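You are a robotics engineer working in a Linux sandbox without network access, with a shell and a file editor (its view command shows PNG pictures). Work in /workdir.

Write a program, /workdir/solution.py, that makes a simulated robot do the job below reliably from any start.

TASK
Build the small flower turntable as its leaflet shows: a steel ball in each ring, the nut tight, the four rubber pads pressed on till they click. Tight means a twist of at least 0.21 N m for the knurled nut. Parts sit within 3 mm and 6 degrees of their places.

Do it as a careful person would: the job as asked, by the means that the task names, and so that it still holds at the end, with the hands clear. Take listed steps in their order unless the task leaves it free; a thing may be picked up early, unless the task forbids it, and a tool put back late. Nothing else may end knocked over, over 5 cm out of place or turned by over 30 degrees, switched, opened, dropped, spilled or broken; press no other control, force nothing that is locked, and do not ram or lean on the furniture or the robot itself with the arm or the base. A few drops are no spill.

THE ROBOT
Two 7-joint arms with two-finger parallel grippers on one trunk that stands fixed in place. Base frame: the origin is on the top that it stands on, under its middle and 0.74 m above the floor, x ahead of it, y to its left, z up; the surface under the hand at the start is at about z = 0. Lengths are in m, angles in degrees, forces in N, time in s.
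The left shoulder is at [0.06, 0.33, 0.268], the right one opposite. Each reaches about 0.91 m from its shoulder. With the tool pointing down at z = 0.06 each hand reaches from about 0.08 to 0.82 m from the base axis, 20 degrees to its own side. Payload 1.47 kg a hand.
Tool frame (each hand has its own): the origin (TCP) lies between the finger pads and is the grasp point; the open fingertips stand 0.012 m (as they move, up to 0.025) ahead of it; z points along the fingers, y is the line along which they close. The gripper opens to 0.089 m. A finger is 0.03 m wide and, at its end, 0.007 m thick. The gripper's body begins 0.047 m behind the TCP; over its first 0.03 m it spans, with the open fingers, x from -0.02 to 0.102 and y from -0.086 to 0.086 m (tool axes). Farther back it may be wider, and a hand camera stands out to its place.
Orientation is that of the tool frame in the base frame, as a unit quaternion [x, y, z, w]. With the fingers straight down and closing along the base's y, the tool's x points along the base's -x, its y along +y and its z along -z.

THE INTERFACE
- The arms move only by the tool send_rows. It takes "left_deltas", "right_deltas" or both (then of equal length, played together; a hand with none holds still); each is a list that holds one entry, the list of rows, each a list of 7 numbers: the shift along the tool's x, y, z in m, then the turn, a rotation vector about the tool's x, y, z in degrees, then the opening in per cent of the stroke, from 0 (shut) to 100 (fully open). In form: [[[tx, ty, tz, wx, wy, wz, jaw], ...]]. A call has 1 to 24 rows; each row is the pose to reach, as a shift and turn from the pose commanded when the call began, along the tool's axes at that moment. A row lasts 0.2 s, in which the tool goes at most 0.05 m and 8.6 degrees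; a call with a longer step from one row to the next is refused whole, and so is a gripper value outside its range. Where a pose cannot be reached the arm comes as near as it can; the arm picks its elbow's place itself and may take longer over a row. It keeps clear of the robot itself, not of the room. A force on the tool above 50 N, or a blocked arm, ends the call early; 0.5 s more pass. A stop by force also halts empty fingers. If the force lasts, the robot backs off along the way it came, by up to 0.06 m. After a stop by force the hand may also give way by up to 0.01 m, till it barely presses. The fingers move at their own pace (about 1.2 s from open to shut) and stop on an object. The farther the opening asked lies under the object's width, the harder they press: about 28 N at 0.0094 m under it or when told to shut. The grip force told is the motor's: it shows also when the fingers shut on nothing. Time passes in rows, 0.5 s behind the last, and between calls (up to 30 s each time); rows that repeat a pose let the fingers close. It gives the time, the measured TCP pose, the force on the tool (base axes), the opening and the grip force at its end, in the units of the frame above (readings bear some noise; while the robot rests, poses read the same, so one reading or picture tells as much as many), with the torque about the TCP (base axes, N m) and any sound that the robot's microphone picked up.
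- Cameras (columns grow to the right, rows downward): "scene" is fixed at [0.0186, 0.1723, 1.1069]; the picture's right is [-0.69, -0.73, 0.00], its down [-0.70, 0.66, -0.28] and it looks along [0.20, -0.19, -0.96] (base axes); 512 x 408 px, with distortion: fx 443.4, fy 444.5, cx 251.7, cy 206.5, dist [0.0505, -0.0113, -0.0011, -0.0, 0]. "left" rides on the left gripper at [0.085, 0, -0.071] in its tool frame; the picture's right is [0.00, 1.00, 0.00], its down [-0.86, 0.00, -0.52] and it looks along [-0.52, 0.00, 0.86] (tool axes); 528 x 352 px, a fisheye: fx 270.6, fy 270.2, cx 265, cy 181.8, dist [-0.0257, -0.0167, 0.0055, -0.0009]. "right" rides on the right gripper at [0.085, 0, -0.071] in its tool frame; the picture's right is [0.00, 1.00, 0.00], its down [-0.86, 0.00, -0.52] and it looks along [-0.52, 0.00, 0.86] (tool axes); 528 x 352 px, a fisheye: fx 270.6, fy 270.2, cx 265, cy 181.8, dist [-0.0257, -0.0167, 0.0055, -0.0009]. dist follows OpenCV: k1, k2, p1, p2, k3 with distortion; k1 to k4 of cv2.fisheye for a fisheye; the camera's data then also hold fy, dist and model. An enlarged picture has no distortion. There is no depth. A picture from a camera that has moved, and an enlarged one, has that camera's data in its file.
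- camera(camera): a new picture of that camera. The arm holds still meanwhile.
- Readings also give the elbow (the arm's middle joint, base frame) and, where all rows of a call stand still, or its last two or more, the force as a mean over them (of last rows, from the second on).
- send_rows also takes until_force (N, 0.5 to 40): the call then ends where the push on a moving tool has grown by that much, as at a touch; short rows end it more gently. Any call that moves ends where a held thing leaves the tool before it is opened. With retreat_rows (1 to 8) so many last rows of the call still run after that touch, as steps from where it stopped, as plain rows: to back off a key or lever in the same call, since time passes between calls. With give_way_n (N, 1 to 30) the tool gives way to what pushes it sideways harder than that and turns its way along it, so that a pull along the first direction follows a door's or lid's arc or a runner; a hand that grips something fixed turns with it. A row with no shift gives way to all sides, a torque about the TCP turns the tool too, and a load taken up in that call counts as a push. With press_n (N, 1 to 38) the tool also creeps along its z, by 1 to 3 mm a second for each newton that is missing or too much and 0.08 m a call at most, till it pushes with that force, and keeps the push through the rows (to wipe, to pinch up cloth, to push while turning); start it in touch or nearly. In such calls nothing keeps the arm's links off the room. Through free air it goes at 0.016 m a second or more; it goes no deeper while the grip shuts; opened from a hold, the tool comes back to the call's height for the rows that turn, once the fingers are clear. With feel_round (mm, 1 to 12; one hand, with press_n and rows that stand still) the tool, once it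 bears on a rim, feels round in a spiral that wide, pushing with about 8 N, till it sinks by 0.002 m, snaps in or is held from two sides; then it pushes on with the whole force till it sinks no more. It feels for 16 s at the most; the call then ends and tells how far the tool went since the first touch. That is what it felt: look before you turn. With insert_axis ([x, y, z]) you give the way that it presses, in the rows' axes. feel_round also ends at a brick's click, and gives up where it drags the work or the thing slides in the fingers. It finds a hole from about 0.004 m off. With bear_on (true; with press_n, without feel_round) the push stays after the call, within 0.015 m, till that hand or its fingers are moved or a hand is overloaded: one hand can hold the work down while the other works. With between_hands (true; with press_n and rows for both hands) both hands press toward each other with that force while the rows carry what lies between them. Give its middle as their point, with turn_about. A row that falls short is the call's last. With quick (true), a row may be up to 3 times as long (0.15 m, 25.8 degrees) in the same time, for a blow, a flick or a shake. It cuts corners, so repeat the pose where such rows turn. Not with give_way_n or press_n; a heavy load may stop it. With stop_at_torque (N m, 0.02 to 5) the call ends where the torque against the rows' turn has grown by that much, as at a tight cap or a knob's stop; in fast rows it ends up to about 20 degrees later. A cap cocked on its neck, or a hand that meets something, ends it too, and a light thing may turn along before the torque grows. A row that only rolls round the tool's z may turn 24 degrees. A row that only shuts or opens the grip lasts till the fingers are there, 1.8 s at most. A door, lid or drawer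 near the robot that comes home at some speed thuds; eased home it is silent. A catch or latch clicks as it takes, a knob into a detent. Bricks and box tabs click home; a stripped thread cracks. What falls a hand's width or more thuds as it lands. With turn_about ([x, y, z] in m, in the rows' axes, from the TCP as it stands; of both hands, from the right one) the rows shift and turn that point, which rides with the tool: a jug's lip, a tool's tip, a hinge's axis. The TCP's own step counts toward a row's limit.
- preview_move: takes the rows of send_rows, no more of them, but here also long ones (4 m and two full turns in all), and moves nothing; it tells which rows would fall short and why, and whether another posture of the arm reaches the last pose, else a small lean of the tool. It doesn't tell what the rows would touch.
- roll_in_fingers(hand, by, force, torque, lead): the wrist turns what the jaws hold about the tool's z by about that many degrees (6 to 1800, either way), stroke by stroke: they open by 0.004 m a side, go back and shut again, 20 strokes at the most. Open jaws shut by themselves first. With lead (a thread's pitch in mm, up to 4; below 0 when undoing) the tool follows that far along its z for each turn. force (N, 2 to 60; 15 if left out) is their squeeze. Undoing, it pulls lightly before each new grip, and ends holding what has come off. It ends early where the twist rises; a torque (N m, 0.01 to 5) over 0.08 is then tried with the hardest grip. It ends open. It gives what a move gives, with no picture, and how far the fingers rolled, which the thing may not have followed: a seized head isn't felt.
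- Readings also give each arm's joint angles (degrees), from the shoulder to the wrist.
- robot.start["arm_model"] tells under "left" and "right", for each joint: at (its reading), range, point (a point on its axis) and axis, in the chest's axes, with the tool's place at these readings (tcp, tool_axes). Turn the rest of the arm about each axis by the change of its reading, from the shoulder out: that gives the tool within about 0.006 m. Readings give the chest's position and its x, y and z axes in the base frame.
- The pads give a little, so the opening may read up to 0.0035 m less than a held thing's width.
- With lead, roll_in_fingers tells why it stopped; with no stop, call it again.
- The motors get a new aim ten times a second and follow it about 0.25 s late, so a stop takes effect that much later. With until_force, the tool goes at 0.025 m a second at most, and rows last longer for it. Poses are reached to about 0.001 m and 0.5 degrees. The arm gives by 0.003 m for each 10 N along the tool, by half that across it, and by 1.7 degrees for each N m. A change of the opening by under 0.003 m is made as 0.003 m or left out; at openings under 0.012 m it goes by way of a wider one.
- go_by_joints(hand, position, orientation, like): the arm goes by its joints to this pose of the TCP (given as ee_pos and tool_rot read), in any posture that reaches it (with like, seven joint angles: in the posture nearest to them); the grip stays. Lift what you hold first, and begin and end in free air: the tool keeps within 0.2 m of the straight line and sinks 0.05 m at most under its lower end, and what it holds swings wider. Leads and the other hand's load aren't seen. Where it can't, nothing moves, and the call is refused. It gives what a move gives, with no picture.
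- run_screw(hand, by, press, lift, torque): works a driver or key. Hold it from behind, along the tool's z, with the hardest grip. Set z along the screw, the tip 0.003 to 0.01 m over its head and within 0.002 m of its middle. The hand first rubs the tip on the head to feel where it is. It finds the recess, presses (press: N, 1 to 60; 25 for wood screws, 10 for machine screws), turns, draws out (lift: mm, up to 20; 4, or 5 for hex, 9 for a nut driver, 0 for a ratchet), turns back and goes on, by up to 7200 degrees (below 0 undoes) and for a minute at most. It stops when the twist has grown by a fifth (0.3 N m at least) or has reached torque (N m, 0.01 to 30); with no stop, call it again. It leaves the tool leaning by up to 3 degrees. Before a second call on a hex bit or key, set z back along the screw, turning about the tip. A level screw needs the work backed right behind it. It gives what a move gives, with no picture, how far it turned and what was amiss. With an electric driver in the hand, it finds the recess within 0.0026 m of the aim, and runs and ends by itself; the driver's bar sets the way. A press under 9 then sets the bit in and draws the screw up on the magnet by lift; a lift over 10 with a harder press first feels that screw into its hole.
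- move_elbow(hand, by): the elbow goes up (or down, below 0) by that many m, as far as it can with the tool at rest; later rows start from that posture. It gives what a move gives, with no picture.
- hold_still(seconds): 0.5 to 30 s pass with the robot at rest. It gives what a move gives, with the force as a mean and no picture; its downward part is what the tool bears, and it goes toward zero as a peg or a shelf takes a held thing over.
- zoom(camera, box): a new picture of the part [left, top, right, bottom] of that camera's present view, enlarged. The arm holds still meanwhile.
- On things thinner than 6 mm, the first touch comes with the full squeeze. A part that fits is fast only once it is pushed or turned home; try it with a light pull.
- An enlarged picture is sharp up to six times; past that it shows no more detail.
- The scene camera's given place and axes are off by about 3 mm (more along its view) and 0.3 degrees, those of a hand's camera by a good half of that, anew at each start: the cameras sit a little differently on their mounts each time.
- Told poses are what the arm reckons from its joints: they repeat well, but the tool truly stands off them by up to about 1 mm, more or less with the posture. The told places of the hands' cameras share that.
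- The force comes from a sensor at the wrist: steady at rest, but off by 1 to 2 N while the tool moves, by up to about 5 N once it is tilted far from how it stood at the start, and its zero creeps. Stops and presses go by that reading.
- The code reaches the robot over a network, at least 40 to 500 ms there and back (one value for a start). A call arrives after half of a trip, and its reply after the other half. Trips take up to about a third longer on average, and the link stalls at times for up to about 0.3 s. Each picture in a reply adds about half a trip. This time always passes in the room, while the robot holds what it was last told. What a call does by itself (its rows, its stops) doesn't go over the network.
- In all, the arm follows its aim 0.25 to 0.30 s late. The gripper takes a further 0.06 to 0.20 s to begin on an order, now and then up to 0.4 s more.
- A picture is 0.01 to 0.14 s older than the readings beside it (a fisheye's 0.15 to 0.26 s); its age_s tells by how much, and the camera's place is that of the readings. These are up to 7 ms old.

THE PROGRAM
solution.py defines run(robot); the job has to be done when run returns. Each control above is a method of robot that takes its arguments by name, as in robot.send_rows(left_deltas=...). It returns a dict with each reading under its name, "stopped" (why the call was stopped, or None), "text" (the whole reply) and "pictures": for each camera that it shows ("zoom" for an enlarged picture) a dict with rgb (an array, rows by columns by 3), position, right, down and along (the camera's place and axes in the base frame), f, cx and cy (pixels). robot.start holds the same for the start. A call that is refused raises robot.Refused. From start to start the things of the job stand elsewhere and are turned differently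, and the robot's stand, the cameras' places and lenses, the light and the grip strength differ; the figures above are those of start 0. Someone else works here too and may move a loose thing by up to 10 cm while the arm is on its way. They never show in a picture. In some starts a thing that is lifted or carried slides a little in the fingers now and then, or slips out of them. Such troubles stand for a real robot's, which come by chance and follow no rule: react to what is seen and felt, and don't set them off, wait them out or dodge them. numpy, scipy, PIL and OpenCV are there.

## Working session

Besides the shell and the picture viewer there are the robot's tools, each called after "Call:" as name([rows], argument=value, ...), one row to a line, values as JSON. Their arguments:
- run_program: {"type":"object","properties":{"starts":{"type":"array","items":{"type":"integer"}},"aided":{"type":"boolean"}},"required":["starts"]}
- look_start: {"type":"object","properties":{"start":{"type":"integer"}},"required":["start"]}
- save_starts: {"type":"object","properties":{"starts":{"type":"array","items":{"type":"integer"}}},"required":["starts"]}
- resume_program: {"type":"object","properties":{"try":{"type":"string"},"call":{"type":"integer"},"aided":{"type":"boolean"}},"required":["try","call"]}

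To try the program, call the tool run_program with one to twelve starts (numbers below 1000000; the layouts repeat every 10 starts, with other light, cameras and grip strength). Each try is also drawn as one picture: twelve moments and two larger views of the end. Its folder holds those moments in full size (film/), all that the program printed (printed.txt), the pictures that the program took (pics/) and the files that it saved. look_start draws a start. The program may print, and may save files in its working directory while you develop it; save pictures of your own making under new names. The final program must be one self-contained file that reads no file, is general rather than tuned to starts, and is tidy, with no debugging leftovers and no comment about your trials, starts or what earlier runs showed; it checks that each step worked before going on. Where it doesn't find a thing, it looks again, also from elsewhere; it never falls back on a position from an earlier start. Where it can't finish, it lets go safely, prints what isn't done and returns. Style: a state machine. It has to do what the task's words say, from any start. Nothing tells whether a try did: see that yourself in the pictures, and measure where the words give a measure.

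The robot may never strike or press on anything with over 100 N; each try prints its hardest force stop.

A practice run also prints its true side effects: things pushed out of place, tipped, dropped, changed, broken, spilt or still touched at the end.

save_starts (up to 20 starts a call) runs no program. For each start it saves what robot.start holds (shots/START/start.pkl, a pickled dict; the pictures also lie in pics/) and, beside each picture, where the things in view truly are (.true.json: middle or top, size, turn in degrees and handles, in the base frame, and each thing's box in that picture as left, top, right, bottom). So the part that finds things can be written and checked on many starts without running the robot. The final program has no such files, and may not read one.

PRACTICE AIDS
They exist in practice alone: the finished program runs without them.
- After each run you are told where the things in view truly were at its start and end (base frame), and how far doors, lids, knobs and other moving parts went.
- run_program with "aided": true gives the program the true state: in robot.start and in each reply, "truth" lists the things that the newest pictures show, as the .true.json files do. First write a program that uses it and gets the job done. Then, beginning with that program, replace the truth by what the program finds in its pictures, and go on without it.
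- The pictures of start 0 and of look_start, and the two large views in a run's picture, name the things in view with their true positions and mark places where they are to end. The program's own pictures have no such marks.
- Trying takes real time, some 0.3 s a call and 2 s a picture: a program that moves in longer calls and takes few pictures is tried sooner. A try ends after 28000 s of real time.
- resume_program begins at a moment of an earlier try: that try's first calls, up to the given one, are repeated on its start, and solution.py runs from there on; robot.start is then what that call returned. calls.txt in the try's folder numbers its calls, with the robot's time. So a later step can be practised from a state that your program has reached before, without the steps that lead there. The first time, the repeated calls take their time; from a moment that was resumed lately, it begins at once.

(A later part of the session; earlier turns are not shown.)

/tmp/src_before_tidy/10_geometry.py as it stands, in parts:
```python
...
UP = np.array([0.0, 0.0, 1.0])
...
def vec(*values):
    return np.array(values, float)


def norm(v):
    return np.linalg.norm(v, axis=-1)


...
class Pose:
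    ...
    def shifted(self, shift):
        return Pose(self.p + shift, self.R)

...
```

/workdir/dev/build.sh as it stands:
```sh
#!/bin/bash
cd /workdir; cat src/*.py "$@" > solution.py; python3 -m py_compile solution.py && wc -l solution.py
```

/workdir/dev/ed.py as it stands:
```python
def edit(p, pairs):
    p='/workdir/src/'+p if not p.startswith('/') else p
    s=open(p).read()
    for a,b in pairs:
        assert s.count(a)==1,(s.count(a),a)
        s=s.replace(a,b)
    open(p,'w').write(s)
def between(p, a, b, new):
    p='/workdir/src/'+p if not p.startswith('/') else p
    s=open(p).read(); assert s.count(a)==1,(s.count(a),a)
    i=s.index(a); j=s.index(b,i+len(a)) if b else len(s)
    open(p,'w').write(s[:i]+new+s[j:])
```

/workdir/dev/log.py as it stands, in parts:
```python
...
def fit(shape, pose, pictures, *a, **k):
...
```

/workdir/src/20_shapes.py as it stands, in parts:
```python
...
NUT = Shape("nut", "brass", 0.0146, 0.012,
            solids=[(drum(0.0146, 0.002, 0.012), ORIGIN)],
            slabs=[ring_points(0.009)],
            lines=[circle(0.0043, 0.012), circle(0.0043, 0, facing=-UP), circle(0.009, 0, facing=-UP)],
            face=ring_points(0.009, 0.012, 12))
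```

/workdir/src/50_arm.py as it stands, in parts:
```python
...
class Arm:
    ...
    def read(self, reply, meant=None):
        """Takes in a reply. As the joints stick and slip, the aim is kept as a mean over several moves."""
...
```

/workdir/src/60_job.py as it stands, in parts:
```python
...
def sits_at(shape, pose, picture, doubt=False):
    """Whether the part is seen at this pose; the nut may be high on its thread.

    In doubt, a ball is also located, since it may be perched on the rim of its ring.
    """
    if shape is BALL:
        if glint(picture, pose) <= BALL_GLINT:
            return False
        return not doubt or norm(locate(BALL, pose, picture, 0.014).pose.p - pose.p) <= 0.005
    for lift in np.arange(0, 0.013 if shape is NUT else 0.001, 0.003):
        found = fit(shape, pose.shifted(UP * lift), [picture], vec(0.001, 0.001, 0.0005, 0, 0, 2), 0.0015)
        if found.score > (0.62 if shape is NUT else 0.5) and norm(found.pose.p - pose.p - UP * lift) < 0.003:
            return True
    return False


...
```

Call:
run_program(starts=[60,61,62,63,64,65,66,67,68,69])

```text
start 60: the program ran to its end; ended at 1006 s after 456 calls; force stops 0; side effects: none; picture: runs/050_start60/film.png
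truly, at the start (base frame, m): green spindle base middle [0.258, 0.118, 0.035], turned -81.0 degrees; brass bush middle [0.428, 0.004, 0.015], turned -106.0 degrees; ball cage middle [0.259, -0.103, 0.005], turned -79.0 degrees; steel ball middle [0.149, -0.256, 0.019], turned -95.0 degrees; steel ball middle [0.191, -0.26, 0.019], turned -95.0 degrees; steel ball middle [0.233, -0.263, 0.019], turned -95.0 degrees; steel ball middle [0.275, -0.267, 0.019], turned -95.0 degrees; steel ball middle [0.146, -0.298, 0.019], turned -95.0 degrees; steel ball middle [0.188, -0.302, 0.019], turned -95.0 degrees; steel ball middle [0.229, -0.305, 0.019], turned -95.0 degrees; steel ball middle [0.271, -0.309, 0.019], turned -95.0 degrees; plywood disc middle [0.265, 0.382, 0.012], turned -100.0 degrees; thick washer middle [0.422, -0.065, 0.004], turned -100.0 degrees; knurled nut middle [0.429, -0.149, 0.006], turned -58.0 degrees; rubber pad middle [0.402, 0.201, 0.013], turned -77.0 degrees; rubber pad middle [0.446, 0.329, 0.013], turned -95.0 degrees
truly, at the end (base frame, m): green spindle base middle [0.258, 0.118, 0.035], turned -81.0 degrees; brass bush middle [0.258, 0.119, 0.034], turned -73.0 degrees; ball cage middle [0.259, 0.119, 0.025], turned -61.0 degrees; plywood disc middle [0.257, 0.119, 0.047], turned -62.0 degrees; thick washer middle [0.257, 0.119, 0.053], turned -101.0 degrees; knurled nut middle [0.258, 0.118, 0.063], turned -168.0 degrees; rubber pad middle [0.194, 0.139, 0.061], turned -110.0 degrees; rubber pad middle [0.238, 0.056, 0.061], turned -143.0 degrees; rubber pad middle [0.321, 0.1, 0.061], turned -162.0 degrees; rubber pad middle [0.277, 0.182, 0.061], turned -111.0 degrees; potted bay middle [0.294, -0.497, 0.253], turned 0.0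 degrees; bay pot middle [0.3, -0.508, 0.138], turned 0.0 degrees
The turntable is built.

start 61: the program ran to its end; ended at 950 s after 463 calls; force stops 0; side effects: none; picture: runs/050_start61/film.png
truly, at the start (base frame, m): green spindle base middle [0.243, 0.013, 0.035], turned -86.0 degrees; brass bush middle [0.4, -0.14, 0.015], turned -107.0 degrees; ball cage middle [0.204, -0.203, 0.005], turned -87.0 degrees; steel ball middle [0.243, -0.326, 0.019], turned -118.0 degrees; steel ball middle [0.281, -0.346, 0.019], turned -118.0 degrees; steel ball middle [0.318, -0.365, 0.019], turned -118.0 degrees; steel ball middle [0.355, -0.384, 0.019], turned -118.0 degrees; steel ball middle [0.224, -0.363, 0.019], turned -118.0 degrees; steel ball middle [0.261, -0.383, 0.019], turned -118.0 degrees; steel ball middle [0.298, -0.402, 0.019], turned -118.0 degrees; steel ball middle [0.336, -0.422, 0.019], turned -118.0 degrees; plywood disc middle [0.23, 0.264, 0.012], turned -93.0 degrees; thick washer middle [0.329, -0.164, 0.004], turned -106.0 degrees; knurled nut middle [0.437, -0.228, 0.006], turned -65.0 degrees; rubber pad middle [0.385, 0.173, 0.013], turned -68.0 degrees; rubber pad middle [0.402, 0.236, 0.013], turned -91.0 degrees
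truly, at the end (base frame, m): green spindle base middle [0.241, 0.014, 0.035], turned -86.0 degrees; ball cage middle [0.242, 0.016, 0.025], turned -70.0 degrees; plywood disc middle [0.241, 0.016, 0.047], turned -73.0 degrees; thick washer middle [0.241, 0.015, 0.053], turned -70.0 degrees; knurled nut middle [0.241, 0.014, 0.063], turned -113.0 degrees; rubber pad middle [0.183, 0.047, 0.061], turned -48.0 degrees; rubber pad middle [0.272, 0.074, 0.061], turned -97.0 degrees; rubber pad middle [0.3, -0.015, 0.061], turned -138.0 degrees; rubber pad middle [0.21, -0.043, 0.061], turned -174.0 degrees; potted bay middle [0.294, -0.597, 0.253], turned 0.0 degrees
The turntable is built.

start 62: the program ran to its end; ended at 904 s after 441 calls; force stops 0; side effects: none; picture: runs/050_start62/film.png
truly, at the start (base frame, m): green spindle base middle [0.311, -0.052, 0.035], turned -88.0 degrees; brass bush middle [0.478, -0.138, 0.015], turned -96.0 degrees; ball cage middle [0.3, -0.25, 0.005], turned -86.0 degrees; steel ball middle [0.295, -0.376, 0.019], turned -130.0 degrees; steel ball middle [0.327, -0.402, 0.019], turned -130.0 degrees; steel ball middle [0.36, -0.429, 0.019], turned -130.0 degrees; steel ball middle [0.392, -0.456, 0.019], turned -130.0 degrees; steel ball middle [0.268, -0.408, 0.019], turned -130.0 degrees; steel ball middle [0.3, -0.435, 0.019], turned -130.0 degrees; steel ball middle [0.333, -0.462, 0.019], turned -130.0 degrees; steel ball middle [0.365, -0.488, 0.019], turned -130.0 degrees; plywood disc middle [0.301, 0.227, 0.012], turned -104.0 degrees; thick washer middle [0.478, -0.179, 0.004], turned -91.0 degrees; knurled nut middle [0.482, -0.303, 0.006], turned -106.0 degrees; rubber pad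 middle [0.464, 0.024, 0.013], turned -112.0 degrees; rubber pad middle [0.48, 0.189, 0.013], turned -91.0 degrees
truly, at the end (base frame, m): green spindle base middle [0.311, -0.052, 0.035], turned -88.0 degrees; ball cage middle [0.311, -0.052, 0.025], turned -61.0 degrees; plywood disc middle [0.31, -0.051, 0.047], turned -64.0 degrees; thick washer middle [0.311, -0.051, 0.053], turned -68.0 degrees; knurled nut middle [0.311, -0.052, 0.063], turned -91.0 degrees; rubber pad middle [0.289, -0.114, 0.061], turned -142.0 degrees; rubber pad middle [0.247, -0.03, 0.061], turned -139.0 degrees; rubber pad middle [0.331, 0.011, 0.061], turned -145.0 degrees; rubber pad middle [0.372, -0.072, 0.061], turned -124.0 degrees; potted bay middle [0.344, -0.647, 0.253], turned 0.0 degrees
The turntable is built.

start 63: the program ran to its end; ended at 973 s after 460 calls; force stops 0; side effects: none; picture: runs/050_start63/film.png
truly, at the start (base frame, m): green spindle base middle [0.244, 0.066, 0.035], turned -98.0 degrees; brass bush middle [0.389, -0.062, 0.015], turned -69.0 degrees; ball cage middle [0.159, -0.139, 0.005], turned -82.0 degrees; steel ball middle [0.209, -0.354, 0.019], turned -61.0 degrees; steel ball middle [0.245, -0.334, 0.019], turned -61.0 degrees; steel ball middle [0.282, -0.313, 0.019], turned -61.0 degrees; steel ball middle [0.319, -0.293, 0.019], turned -61.0 degrees; steel ball middle [0.229, -0.391, 0.019], turned -61.0 degrees; steel ball middle [0.266, -0.371, 0.019], turned -61.0 degrees; steel ball middle [0.302, -0.35, 0.019], turned -61.0 degrees; steel ball middle [0.339, -0.33, 0.019], turned -61.0 degrees; plywood disc middle [0.234, 0.31, 0.012], turned -85.0 degrees; thick washer middle [0.329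, -0.2, 0.004], turned -79.0 degrees; knurled nut middle [0.383, -0.193, 0.006], turned -65.0 degrees; rubber pad middle [0.454, 0.203, 0.013], turned -66.0 degrees; rubber pad middle [0.379, 0.225, 0.013], turned -126.0 degrees
truly, at the end (base frame, m): green spindle base middle [0.243, 0.065, 0.035], turned -98.0 degrees; brass bush middle [0.243, 0.065, 0.035], turned -51.0 degrees; ball cage middle [0.244, 0.065, 0.025], turned -74.0 degrees; plywood disc middle [0.243, 0.066, 0.047], turned -73.0 degrees; thick washer middle [0.243, 0.066, 0.053], turned -33.0 degrees; knurled nut middle [0.243, 0.065, 0.063], turned -32.0 degrees; rubber pad middle [0.212, 0.008, 0.061], turned -109.0 degrees; rubber pad middle [0.275, 0.124, 0.061], turned -150.0 degrees; rubber pad middle [0.185, 0.097, 0.061], turned -165.0 degrees; rubber pad middle [0.301, 0.035, 0.061], turned -86.0 degrees; potted bay middle [0.294, -0.547, 0.253], turned 0.0 degrees; bay pot middle [0.3, -0.558, 0.138], turned 0.0 degrees
The turntable is built.

start 64: the program ran to its end; ended at 1050 s after 450 calls; force stops 0; side effects: none; picture: runs/050_start64/film.png
truly, at the start (base frame, m): green spindle base middle [0.372, -0.048, 0.035], turned -85.0 degrees; brass bush middle [0.415, -0.186, 0.015], turned -83.0 degrees; ball cage middle [0.31, -0.25, 0.005], turned -90.0 degrees; steel ball middle [0.184, -0.368, 0.019], turned -93.0 degrees; steel ball middle [0.226, -0.37, 0.019], turned -93.0 degrees; steel ball middle [0.268, -0.372, 0.019], turned -93.0 degrees; steel ball middle [0.31, -0.374, 0.019], turned -93.0 degrees; steel ball middle [0.182, -0.41, 0.019], turned -93.0 degrees; steel ball middle [0.224, -0.412, 0.019], turned -93.0 degrees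; steel ball middle [0.266, -0.414, 0.019], turned -93.0 degrees; steel ball middle [0.308, -0.416, 0.019], turned -93.0 degrees; plywood disc middle [0.268, 0.209, 0.012], turned -85.0 degrees; thick washer middle [0.445, -0.231, 0.004], turned -74.0 degrees; knurled nut middle [0.45, -0.287, 0.006], turned -112.0 degrees; rubber pad middle [0.423, 0.135, 0.013], turned -79.0 degrees; rubber pad middle [0.415, 0.199, 0.013], turned -103.0 degrees
truly, at the end (base frame, m): green spindle base middle [0.371, -0.049, 0.035], turned -86.0 degrees; ball cage middle [0.371, -0.049, 0.025], turned -60.0 degrees; plywood disc middle [0.371, -0.049, 0.047], turned -61.0 degrees; thick washer middle [0.371, -0.049, 0.053], turned -46.0 degrees; knurled nut middle [0.371, -0.049, 0.063], turned -167.0 degrees; rubber pad middle [0.434, -0.068, 0.061], turned -92.0 degrees; rubber pad middle [0.389, 0.014, 0.061], turned -133.0 degrees; rubber pad middle [0.307, -0.03, 0.061], turned -127.0 degrees; rubber pad middle [0.352, -0.112, 0.061], turned -106.0 degrees; potted bay middle [0.344, -0.647, 0.253], turned 0.0 degrees
The pad isn't where it was; looking for it.
The turntable is built.

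start 65: the program ran to its end; ended at 950 s after 436 calls; force stops 0; side effects: none; picture: runs/050_start65/film.png
truly, at the start (base frame, m): green spindle base middle [0.367, -0.041, 0.035], turned -81.0 degrees; brass bush middle [0.458, -0.18, 0.015], turned -90.0 degrees; ball cage middle [0.237, -0.248, 0.005], turned -84.0 degrees; steel ball middle [0.315, -0.386, 0.019], turned -90.0 degrees; steel ball middle [0.357, -0.386, 0.019], turned -90.0 degrees; steel ball middle [0.399, -0.385, 0.019], turned -90.0 degrees; steel ball middle [0.441, -0.385, 0.019], turned -90.0 degrees; steel ball middle [0.315, -0.428, 0.019], turned -90.0 degrees; steel ball middle [0.357, -0.428, 0.019], turned -90.0 degrees; steel ball middle [0.399, -0.427, 0.019], turned -90.0 degrees; steel ball middle [0.441, -0.427, 0.019], turned -90.0 degrees; plywood disc middle [0.314, 0.212, 0.012], turned -83.0 degrees; thick washer middle [0.381, -0.292, 0.004], turned -98.0 degrees; knurled nut middle [0.501, -0.287, 0.006], turned -99.0 degrees; rubber pad middle [0.459, 0.106, 0.013], turned -95.0 degrees; rubber pad middle [0.457, 0.177, 0.013], turned -77.0 degrees
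truly, at the end (base frame, m): green spindle base middle [0.366, -0.042, 0.035], turned -82.0 degrees; ball cage middle [0.367, -0.042, 0.025], turned -62.0 degrees; plywood disc middle [0.366, -0.042, 0.047], turned -63.0 degrees; thick washer middle [0.366, -0.041, 0.053], turned -62.0 degrees; knurled nut middle [0.366, -0.042, 0.063], turned -68.0 degrees; rubber pad middle [0.345, -0.105, 0.061], turned -112.0 degrees; rubber pad middle [0.303, -0.021, 0.061], turned -106.0 degrees; rubber pad middle [0.429, -0.063, 0.061], turned -113.0 degrees; rubber pad middle [0.387, 0.021, 0.061], turned -152.0 degrees; potted bay middle [0.344, -0.647, 0.253], turned 0.0 degrees
The turntable is built.

start 66: the program ran to its end; ended at 919 s after 460 calls; force stops 0; side effects: none; picture: runs/050_start66/film.png
truly, at the start (base frame, m): green spindle base middle [0.289, -0.042, 0.035], turned -91.0 degrees; brass bush middle [0.431, -0.156, 0.015], turned -82.0 degrees; ball cage middle [0.289, -0.255, 0.005], turned -87.0 degrees; steel ball middle [0.259, -0.452, 0.019], turned -56.0 degrees; steel ball middle [0.294, -0.429, 0.019], turned -56.0 degrees; steel ball middle [0.329, -0.406, 0.019], turned -56.0 degrees; steel ball middle [0.364, -0.383, 0.019], turned -56.0 degrees; steel ball middle [0.282, -0.487, 0.019], turned -56.0 degrees; steel ball middle [0.317, -0.464, 0.019], turned -56.0 degrees; steel ball middle [0.352, -0.441, 0.019], turned -56.0 degrees; steel ball middle [0.387, -0.418, 0.019], turned -56.0 degrees; plywood disc middle [0.275, 0.192, 0.012], turned -73.0 degrees; thick washer middle [0.417, -0.215, 0.004], turned -75.0 degrees; knurled nut middle [0.462, -0.284, 0.006], turned -75.0 degrees; rubber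 pad middle [0.459, 0.096, 0.013], turned -51.0 degrees; rubber pad middle [0.521, 0.179, 0.013], turned -65.0 degrees
truly, at the end (base frame, m): green spindle base middle [0.286, -0.046, 0.035], turned -89.0 degrees; ball cage middle [0.287, -0.046, 0.025], turned -59.0 degrees; plywood disc middle [0.286, -0.046, 0.047], turned -58.0 degrees; thick washer middle [0.286, -0.046, 0.053], turned -43.0 degrees; knurled nut middle [0.286, -0.046, 0.063], turned -157.0 degrees; rubber pad middle [0.351, -0.061, 0.061], turned -81.0 degrees; rubber pad middle [0.272, -0.11, 0.061], turned -128.0 degrees; rubber pad middle [0.301, 0.018, 0.061], turned -150.0 degrees; rubber pad middle [0.222, -0.031, 0.061], turned -161.0 degrees; potted bay middle [0.344, -0.647, 0.253], turned 0.0 degrees
PICK: the cage slipped out of the fingers.
The turntable is built.

start 67: the simulator could not run this start; take another

start 68: the program ran to its end; ended at 932 s after 450 calls; force stops 0; side effects: none; picture: runs/050_start68/film.png
truly, at the start (base frame, m): green spindle base middle [0.24, 0.13, 0.035], turned -93.0 degrees; brass bush middle [0.428, -0.002, 0.015], turned -87.0 degrees; ball cage middle [0.228, -0.09, 0.005], turned -86.0 degrees; steel ball middle [0.254, -0.252, 0.019], turned -74.0 degrees; steel ball middle [0.294, -0.24, 0.019], turned -74.0 degrees; steel ball middle [0.334, -0.229, 0.019], turned -74.0 degrees; steel ball middle [0.374, -0.217, 0.019], turned -74.0 degrees; steel ball middle [0.265, -0.293, 0.019], turned -74.0 degrees; steel ball middle [0.306, -0.281, 0.019], turned -74.0 degrees; steel ball middle [0.346, -0.269, 0.019], turned -74.0 degrees; steel ball middle [0.386, -0.257, 0.019], turned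 -74.0 degrees; plywood disc middle [0.28, 0.356, 0.012], turned -93.0 degrees; thick washer middle [0.347, -0.052, 0.004], turned -115.0 degrees; knurled nut middle [0.41, -0.131, 0.006], turned -94.0 degrees; rubber pad middle [0.389, 0.207, 0.013], turned -98.0 degrees; rubber pad middle [0.428, 0.328, 0.013], turned -76.0 degrees
truly, at the end (base frame, m): green spindle base middle [0.24, 0.129, 0.035], turned -93.0 degrees; brass bush middle [0.24, 0.129, 0.035], turned -32.0 degrees; ball cage middle [0.24, 0.13, 0.025], turned -77.0 degrees; plywood disc middle [0.239, 0.13, 0.047], turned -79.0 degrees; thick washer middle [0.239, 0.129, 0.053], turned -103.0 degrees; knurled nut middle [0.24, 0.129, 0.063], turned -65.0 degrees; rubber pad middle [0.276, 0.184, 0.061], turned -112.0 degrees; rubber pad middle [0.293, 0.092, 0.061], turned -152.0 degrees; rubber pad middle [0.201, 0.075, 0.061], turned -168.0 degrees; rubber pad middle [0.184, 0.167, 0.061], turned -139.0 degrees; potted bay middle [0.294, -0.497, 0.253], turned 0.0 degrees; bay pot middle [0.3, -0.508, 0.138], turned 0.0 degrees
The bush isn't where it was; looking for it.
INSPECT: a cage isn't in its place.
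APPROACH: the right arm finds no way.
The turntable is built.

start 69: the program ran to its end; ended at 874 s after 434 calls; force stops 0; side effects: none; picture: runs/050_start69/film.png
truly, at the start (base frame, m): green spindle base middle [0.247, 0.072, 0.035], turned -91.0 degrees; brass bush middle [0.385, -0.069, 0.015], turned -122.0 degrees; ball cage middle [0.149, -0.12, 0.005], turned -96.0 degrees; steel ball middle [0.306, -0.273, 0.019], turned -127.0 degrees; steel ball middle [0.34, -0.298, 0.019], turned -127.0 degrees; steel ball middle [0.373, -0.323, 0.019], turned -127.0 degrees; steel ball middle [0.407, -0.348, 0.019], turned -127.0 degrees; steel ball middle [0.281, -0.306, 0.019], turned -127.0 degrees; steel ball middle [0.315, -0.332, 0.019], turned -127.0 degrees; steel ball middle [0.348, -0.357, 0.019], turned -127.0 degrees; steel ball middle [0.382, -0.382, 0.019], turned -127.0 degrees; plywood disc middle [0.248, 0.289, 0.012], turned -93.0 degrees; thick washer middle [0.339, -0.114, 0.004], turned -80.0 degrees; knurled nut middle [0.428, -0.181, 0.006], turned -93.0 degrees; rubber pad middle [0.408, 0.205, 0.013], turned -67.0 degrees; rubber pad middle [0.439, 0.28, 0.013], turned -116.0 degrees
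truly, at the end (base frame, m): green spindle base middle [0.247, 0.072, 0.035], turned -91.0 degrees; brass bush middle [0.247, 0.072, 0.035], turned -78.0 degrees; ball cage middle [0.247, 0.072, 0.025], turned -105.0 degrees; plywood disc middle [0.246, 0.073, 0.047], turned -59.0 degrees; thick washer middle [0.247, 0.072, 0.053], turned -49.0 degrees; knurled nut middle [0.247, 0.072, 0.063], turned -84.0 degrees; rubber pad middle [0.31, 0.056, 0.061], turned -80.0 degrees; rubber pad middle [0.182, 0.089, 0.061], turned -161.0 degrees; rubber pad middle [0.23, 0.009, 0.061], turned -164.0 degrees; rubber pad middle [0.263, 0.137, 0.061], turned -152.0 degrees; potted bay middle [0.294, -0.547, 0.253], turned 0.0 degrees; bay pot middle [0.3, -0.558, 0.138], turned 0.0 degrees
The turntable is built.
```

```bash
cd /workdir/runs/050_start68 && n=$(grep -n "== mount cage" log.txt | head -1 | cut -d: -f1); sed -n "$n,+42p" log.txt | cut -c1-175
```

```text
== mount cage t=181.3
   184.7 r send_ n=13  p=[241.4 130.4 109.1] gap=32.9 F=[-0.7, 0.1, -0.3] sw=-27 q4,7=[120, -82] out=0.342  
   185.6 r send_ n=1  p=[240.  129.8 109.7] gap=32.9 F=[-0.5, 0.1, -0.3] sw=-27 q4,7=[121, -82] out=0.343  
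   189.1 r send_ n=14 {'until_force': 3.0} p=[239.5 129.6  82.7] gap=32.9 F=[-0.6, 0.1, -0.3] sw=-22 q4,7=[122, -79] out=0.333  
    fit#69 cage score 0.86 at [239.2  130.48  52.11] moved [-0.69  0.89 -0.22] yaw 14.6 tilt 0.3
    fit#70 pin score 1.00 at [240.42 130.19  69.72] moved [0.13 0.22 0.  ] yaw 0.0 tilt 0.0
   190.4 r send_ n=1  p=[240.8 128.8  83. ] gap=32.9 F=[-0.5, 0.2, -0.4] sw=-22 q4,7=[122, -79] out=0.333  
   191.8 r send_ n=18 {'until_force': 4.0} p=[241.1 129.   79.8] gap=32.9 F=[-0.5, 0.0, 0.4] sw=-22 q4,7=[122, -79] out=0.332 stopped in row 4 (right hand): TOUCH; the command
   193.0 r hold_ n=0  p=[241.1 129.   79.9] gap=32.9 F=[-0.5, 0.1, 0.4] sw=-22 q4,7=[122, -79] out=0.332  
   198.9 r send_ n=2 {'press_n': 8, 'feel_round': 2} p=[238.7 130.2  50.7] gap=32.4 F=[-0.4, -0.4, 0.5] sw=-16 q4,7=[122, -76] out=0.319 stopped in row 2 (right hand): it sank
   200.2 r send_ n=1  p=[238.7 130.3  50.6] gap=41.5 F=[-0.5, 0.2, -0.2] sw=-16 q4,7=[122, -76] out=0.319  
   201.6 r send_ n=4  p=[238.5 130.2  90.8] gap=41.5 F=[-0.6, 0.0, -0.1] sw=-24 q4,7=[121, -80] out=0.336  
== inspect cage t=201.6
   203.4 r send_ n=5  p=[240.4 130.2 161.2] gap=41.5 F=[-0.6, 0.0, -0.3] sw=-34 q4,7=[117, -86] out=0.357  
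    fit#71 base score 0.87 at [240.31 129.81   0.57] moved [ 0.03 -0.16 -0.15] yaw 0.0 tilt 0.0
    fit#72 cage score 0.88 at [238.58 130.8   20.42] moved [ 0.27  0.99 -0.3 ] yaw 13.5 tilt 0.0
    fit#73 cage score 0.35 at [240.68 129.33  21.25] moved [ 0.36 -0.48  0.53] yaw 13.5 tilt 0.0
!! INSPECT: a cage isn't in its place.
== recover cage t=203.4
== calibrate cage t=203.4
== inspect cage t=203.4
   204.9 r send_ n=1  p=[240.4 130.2 160.8] gap=41.5 F=[-0.5, 0.0, -0.2] sw=-34 q4,7=[117, -86] out=0.357  
    fit#74 base score 0.86 at [240.21 129.94   0.86] moved [-0.11  0.12  0.14] yaw 0.0 tilt 0.0
    fit#75 cage score 0.88 at [238.53 130.9   20.59] moved [ 0.32  0.96 -0.13] yaw 13.5 tilt 0.0
    fit#76 cage score 0.88 at [238.57 130.88  20.46] moved [-1.63  0.94 -0.26] yaw 13.5 tilt 0.0
== approach ball t=204.9
   211.3 r send_ n=24  p=[ 261.1 -282.4  110.1] gap=27.6 F=[-0.4, 0.1, -0.1] sw=-38 q4,7=[172, -45] out=0.382  
   212.2 r send_ n=1  p=[ 261.5 -292.9   99.8] gap=27.6 F=[-0.3, 0.0, 0.2] sw=-40 q4,7=[172, -43] out=0.376  
    fit#77 ball block score 1.00 at [ 321.23 -254.79    0.8 ] moved [1.23 0.21 0.8 ] yaw -73.9 tilt 0.0
    glint 0.75 at [ 254.87 -252.08   11.  ]
    glint 0.78 at [ 295.23 -240.43   11.  ]
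    glint 0.73 at [ 335.58 -228.79   11.  ]
    glint 0.72 at [ 266.52 -292.43   11.  ]
    glint 0.84 at [ 306.87 -280.79   11.  ]
    glint 0.71 at [ 347.22 -269.14   11.  ]
== pick ball t=212.2
   213.8 r send_ n=3  p=[ 265.  -293.3   56.1] gap=27.6 F=[-0.6, 0.2, -0.4] sw=-47 q4,7=[175, -44] out=0.379  
   214.7 r send_ n=1  p=[ 265.2 -293.4   56.6] gap=27.6 F=[-0.6, 0.1, -0.1] sw=-46 q4,7=[175, -44] out=0.379  
   217.5 r send_ n=11 {'until_force': 3.0} p=[ 265.1 -293.6   40.6] gap=27.6 F=[-0.9, 0.0, 0.6] sw=-49 q4,7=[176, -43] out=0.381 stopped in row 10 (right hand): TOUCH; the com
   218.4 r send_ n=1  p=[ 266.5 -293.3   41.4] gap=27.6 F=[-0.5, 0.1, -0.1] sw=-49 q4,7=[176, -43] out=0.381  
   219.9 r send_ n=1  p=[ 266.8 -293.2   41.5] gap=16.1 F=[-0.4, 0.5, 0.0] sw=-49 q4,7=[175, -43] out=0.381  
   220.9 r send_ n=2  p=[ 266.1 -293.4   57.1] gap=16.1 F=[-0.5, 0.2, -0.4] sw=-46 q4,7=[175, -44] out=0.379  
== mount ball t=220.9
```

```bash
cd /workdir/runs/050_start66 && n=$(grep -n "== pick cage" log.txt | head -1 | cut -d: -f1); sed -n "$n,+10p" log.txt | cut -c1-195; grep " base score" log.txt | cut -c1-75 | head -22
```

```text
== pick cage t=166.3
   168.0 r send_ n=4  p=[ 287.6 -255.7   36.4] gap=42.0 F=[-0.6, 0.1, 0.2] sw=-19 q4,7=[175, 93] out=0.418  
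   169.7 r send_ n=6 {'until_force': 3.0} p=[ 287.9 -255.6   30. ] gap=42.0 F=[-0.2, 0.2, 0.3] sw=-20 q4,7=[175, 93] out=0.417 stopped in row 5 (right hand): TOUCH; the commanded pose now lies on
   170.5 r send_ n=1  p=[ 287.8 -256.6   30.8] gap=42.0 F=[0.0, 0.2, 0.6] sw=-21 q4,7=[175, 94] out=0.417  
   171.7 r send_ n=1  p=[ 287.7 -256.6   30.8] gap=36.0 F=[-0.1, 0.1, 0.2] sw=-21 q4,7=[175, 94] out=0.417  
   172.7 r send_ n=3 {'until_force': 3.0} p=[ 287.9 -256.5   30.5] gap=36.0 F=[-0.2, 0.0, 0.2] sw=-21 q4,7=[175, 94] out=0.416 stopped in row 2 (right hand): TOUCH; the commanded pose now lies on
   174.0 r send_ n=1  p=[ 288.  -256.5   30.7] gap=34.1 F=[0.0, 0.1, 0.8] sw=-21 q4,7=[175, 94] out=0.417  
   175.2 r send_ n=2  p=[ 287.4 -256.1   46.5] gap=23.3 F=[-0.2, 0.0, 0.0] sw=-19 q4,7=[174, 93] out=0.419 stopped in row 2 (right hand): the held thing left the tool; the commanded pose is now t
!! PICK: the cage slipped out of the fingers.
== recover cage t=175.2
   176.2 r send_ n=1  p=[ 287.5 -256.1   46.5] gap=31.2 F=[-0.3, 0.1, -0.1] sw=-19 q4,7=[174, 93] out=0.419  
    fit#1 base score 0.90 at [289.46 -41.18  -2.16] moved [ 1.46  0.82 -2.1
    fit#2 base score 0.92 at [289.85 -42.7   -2.03] moved [-1.61 -1.52 -2.7
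    fit#3 base score 0.90 at [288.85 -42.3   -2.09] moved [-0.61  0.88 -2.8
    fit#4 base score 0.96 at [289.49 -41.31  -2.35] moved [ 2.04 -0.13 -3.0
    fit#5 base score 0.91 at [289.42 -42.07   0.74] moved [-0.03 -0.9   0. 
    fit#6 base score 0.95 at [288.04 -43.69  -1.16] moved [ 0.59 -0.51 -1.9
    fit#7 base score 0.95 at [288.93 -43.8   -1.08] moved [ 0.89 -0.12 -1.9
    fit#8 base score 0.96 at [287.87 -42.49  -1.19] moved [-0.17 -0.81 -2.0
    fit#9 base score 0.91 at [289.83 -42.3   -1.26] moved [-0.21  1.39 -2.0
    fit#10 base score 0.93 at [288.87 -42.91   0.82] moved [0.83 0.77 0.  ]
    fit#11 base score 0.90 at [288.21 -42.99   0.65] moved [ 0.16  0.69 -0.
    fit#16 base score 0.87 at [288.25 -43.9    0.97] moved [0.04 1.09 0.15]
    fit#19 base score 0.86 at [288.25 -43.71   1.54] moved [0.01 0.19 0.72]
    fit#29 base score 0.84 at [288.54 -43.83   1.21] moved [ 0.29 -0.13  0.
    fit#34 base score 0.84 at [288.22 -44.24   1.02] moved [-0.32 -0.41  0.
    fit#38 base score 0.84 at [287.92 -43.98   0.76] moved [-0.31  0.26 -0.
    fit#42 base score 0.81 at [287.87 -44.39   0.88] moved [-0.05 -0.41  0.
    fit#46 base score 0.81 at [287.69 -44.12   0.89] moved [-0.18  0.26  0.
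    fit#50 base score 0.81 at [288.12 -43.82   0.97] moved [0.43 0.3  0.15]
    fit#54 base score 0.84 at [287.74 -44.02   1.07] moved [-0.38 -0.2   0.
    fit#58 base score 0.82 at [287.87 -44.18   0.78] moved [ 0.13 -0.17 -0.
    fit#62 base score 0.82 at [287.52 -44.7    0.61] moved [-0.35 -0.52 -0.
```

```bash
cd /workdir && cat > /tmp/t.py <<'E'
exec(open('/workdir/dev/ed.py').read())
edit('60_job.py',[
("""    for lift in np.arange(0, 0.013 if shape is NUT else 0.001, 0.003):
        found = fit(shape, pose.shifted(UP * lift), [picture], vec(0.001, 0.001, 0.0005, 0, 0, 2), 0.0015)
        if found.score > (0.62 if shape is NUT else 0.5) and norm(found.pose.p - pose.p - UP * lift) < 0.003:
""","""    window, tolerance = (0.0015, 0.003) if shape.small else (0.003, 0.004)
    for lift in np.arange(0, 0.013 if shape is NUT else 0.001, 0.003):
        found = fit(shape, pose.shifted(UP * lift), [picture], vec(0.001, 0.001, 0.0005, 0, 0, 2), window)
        if found.score > (0.62 if shape is NUT else 0.5) and norm(found.pose.p - pose.p - UP * lift) < tolerance:
""")])
E
python3 /tmp/t.py; dev/build.sh dev/log.py
```

```text
1925 solution.py
```

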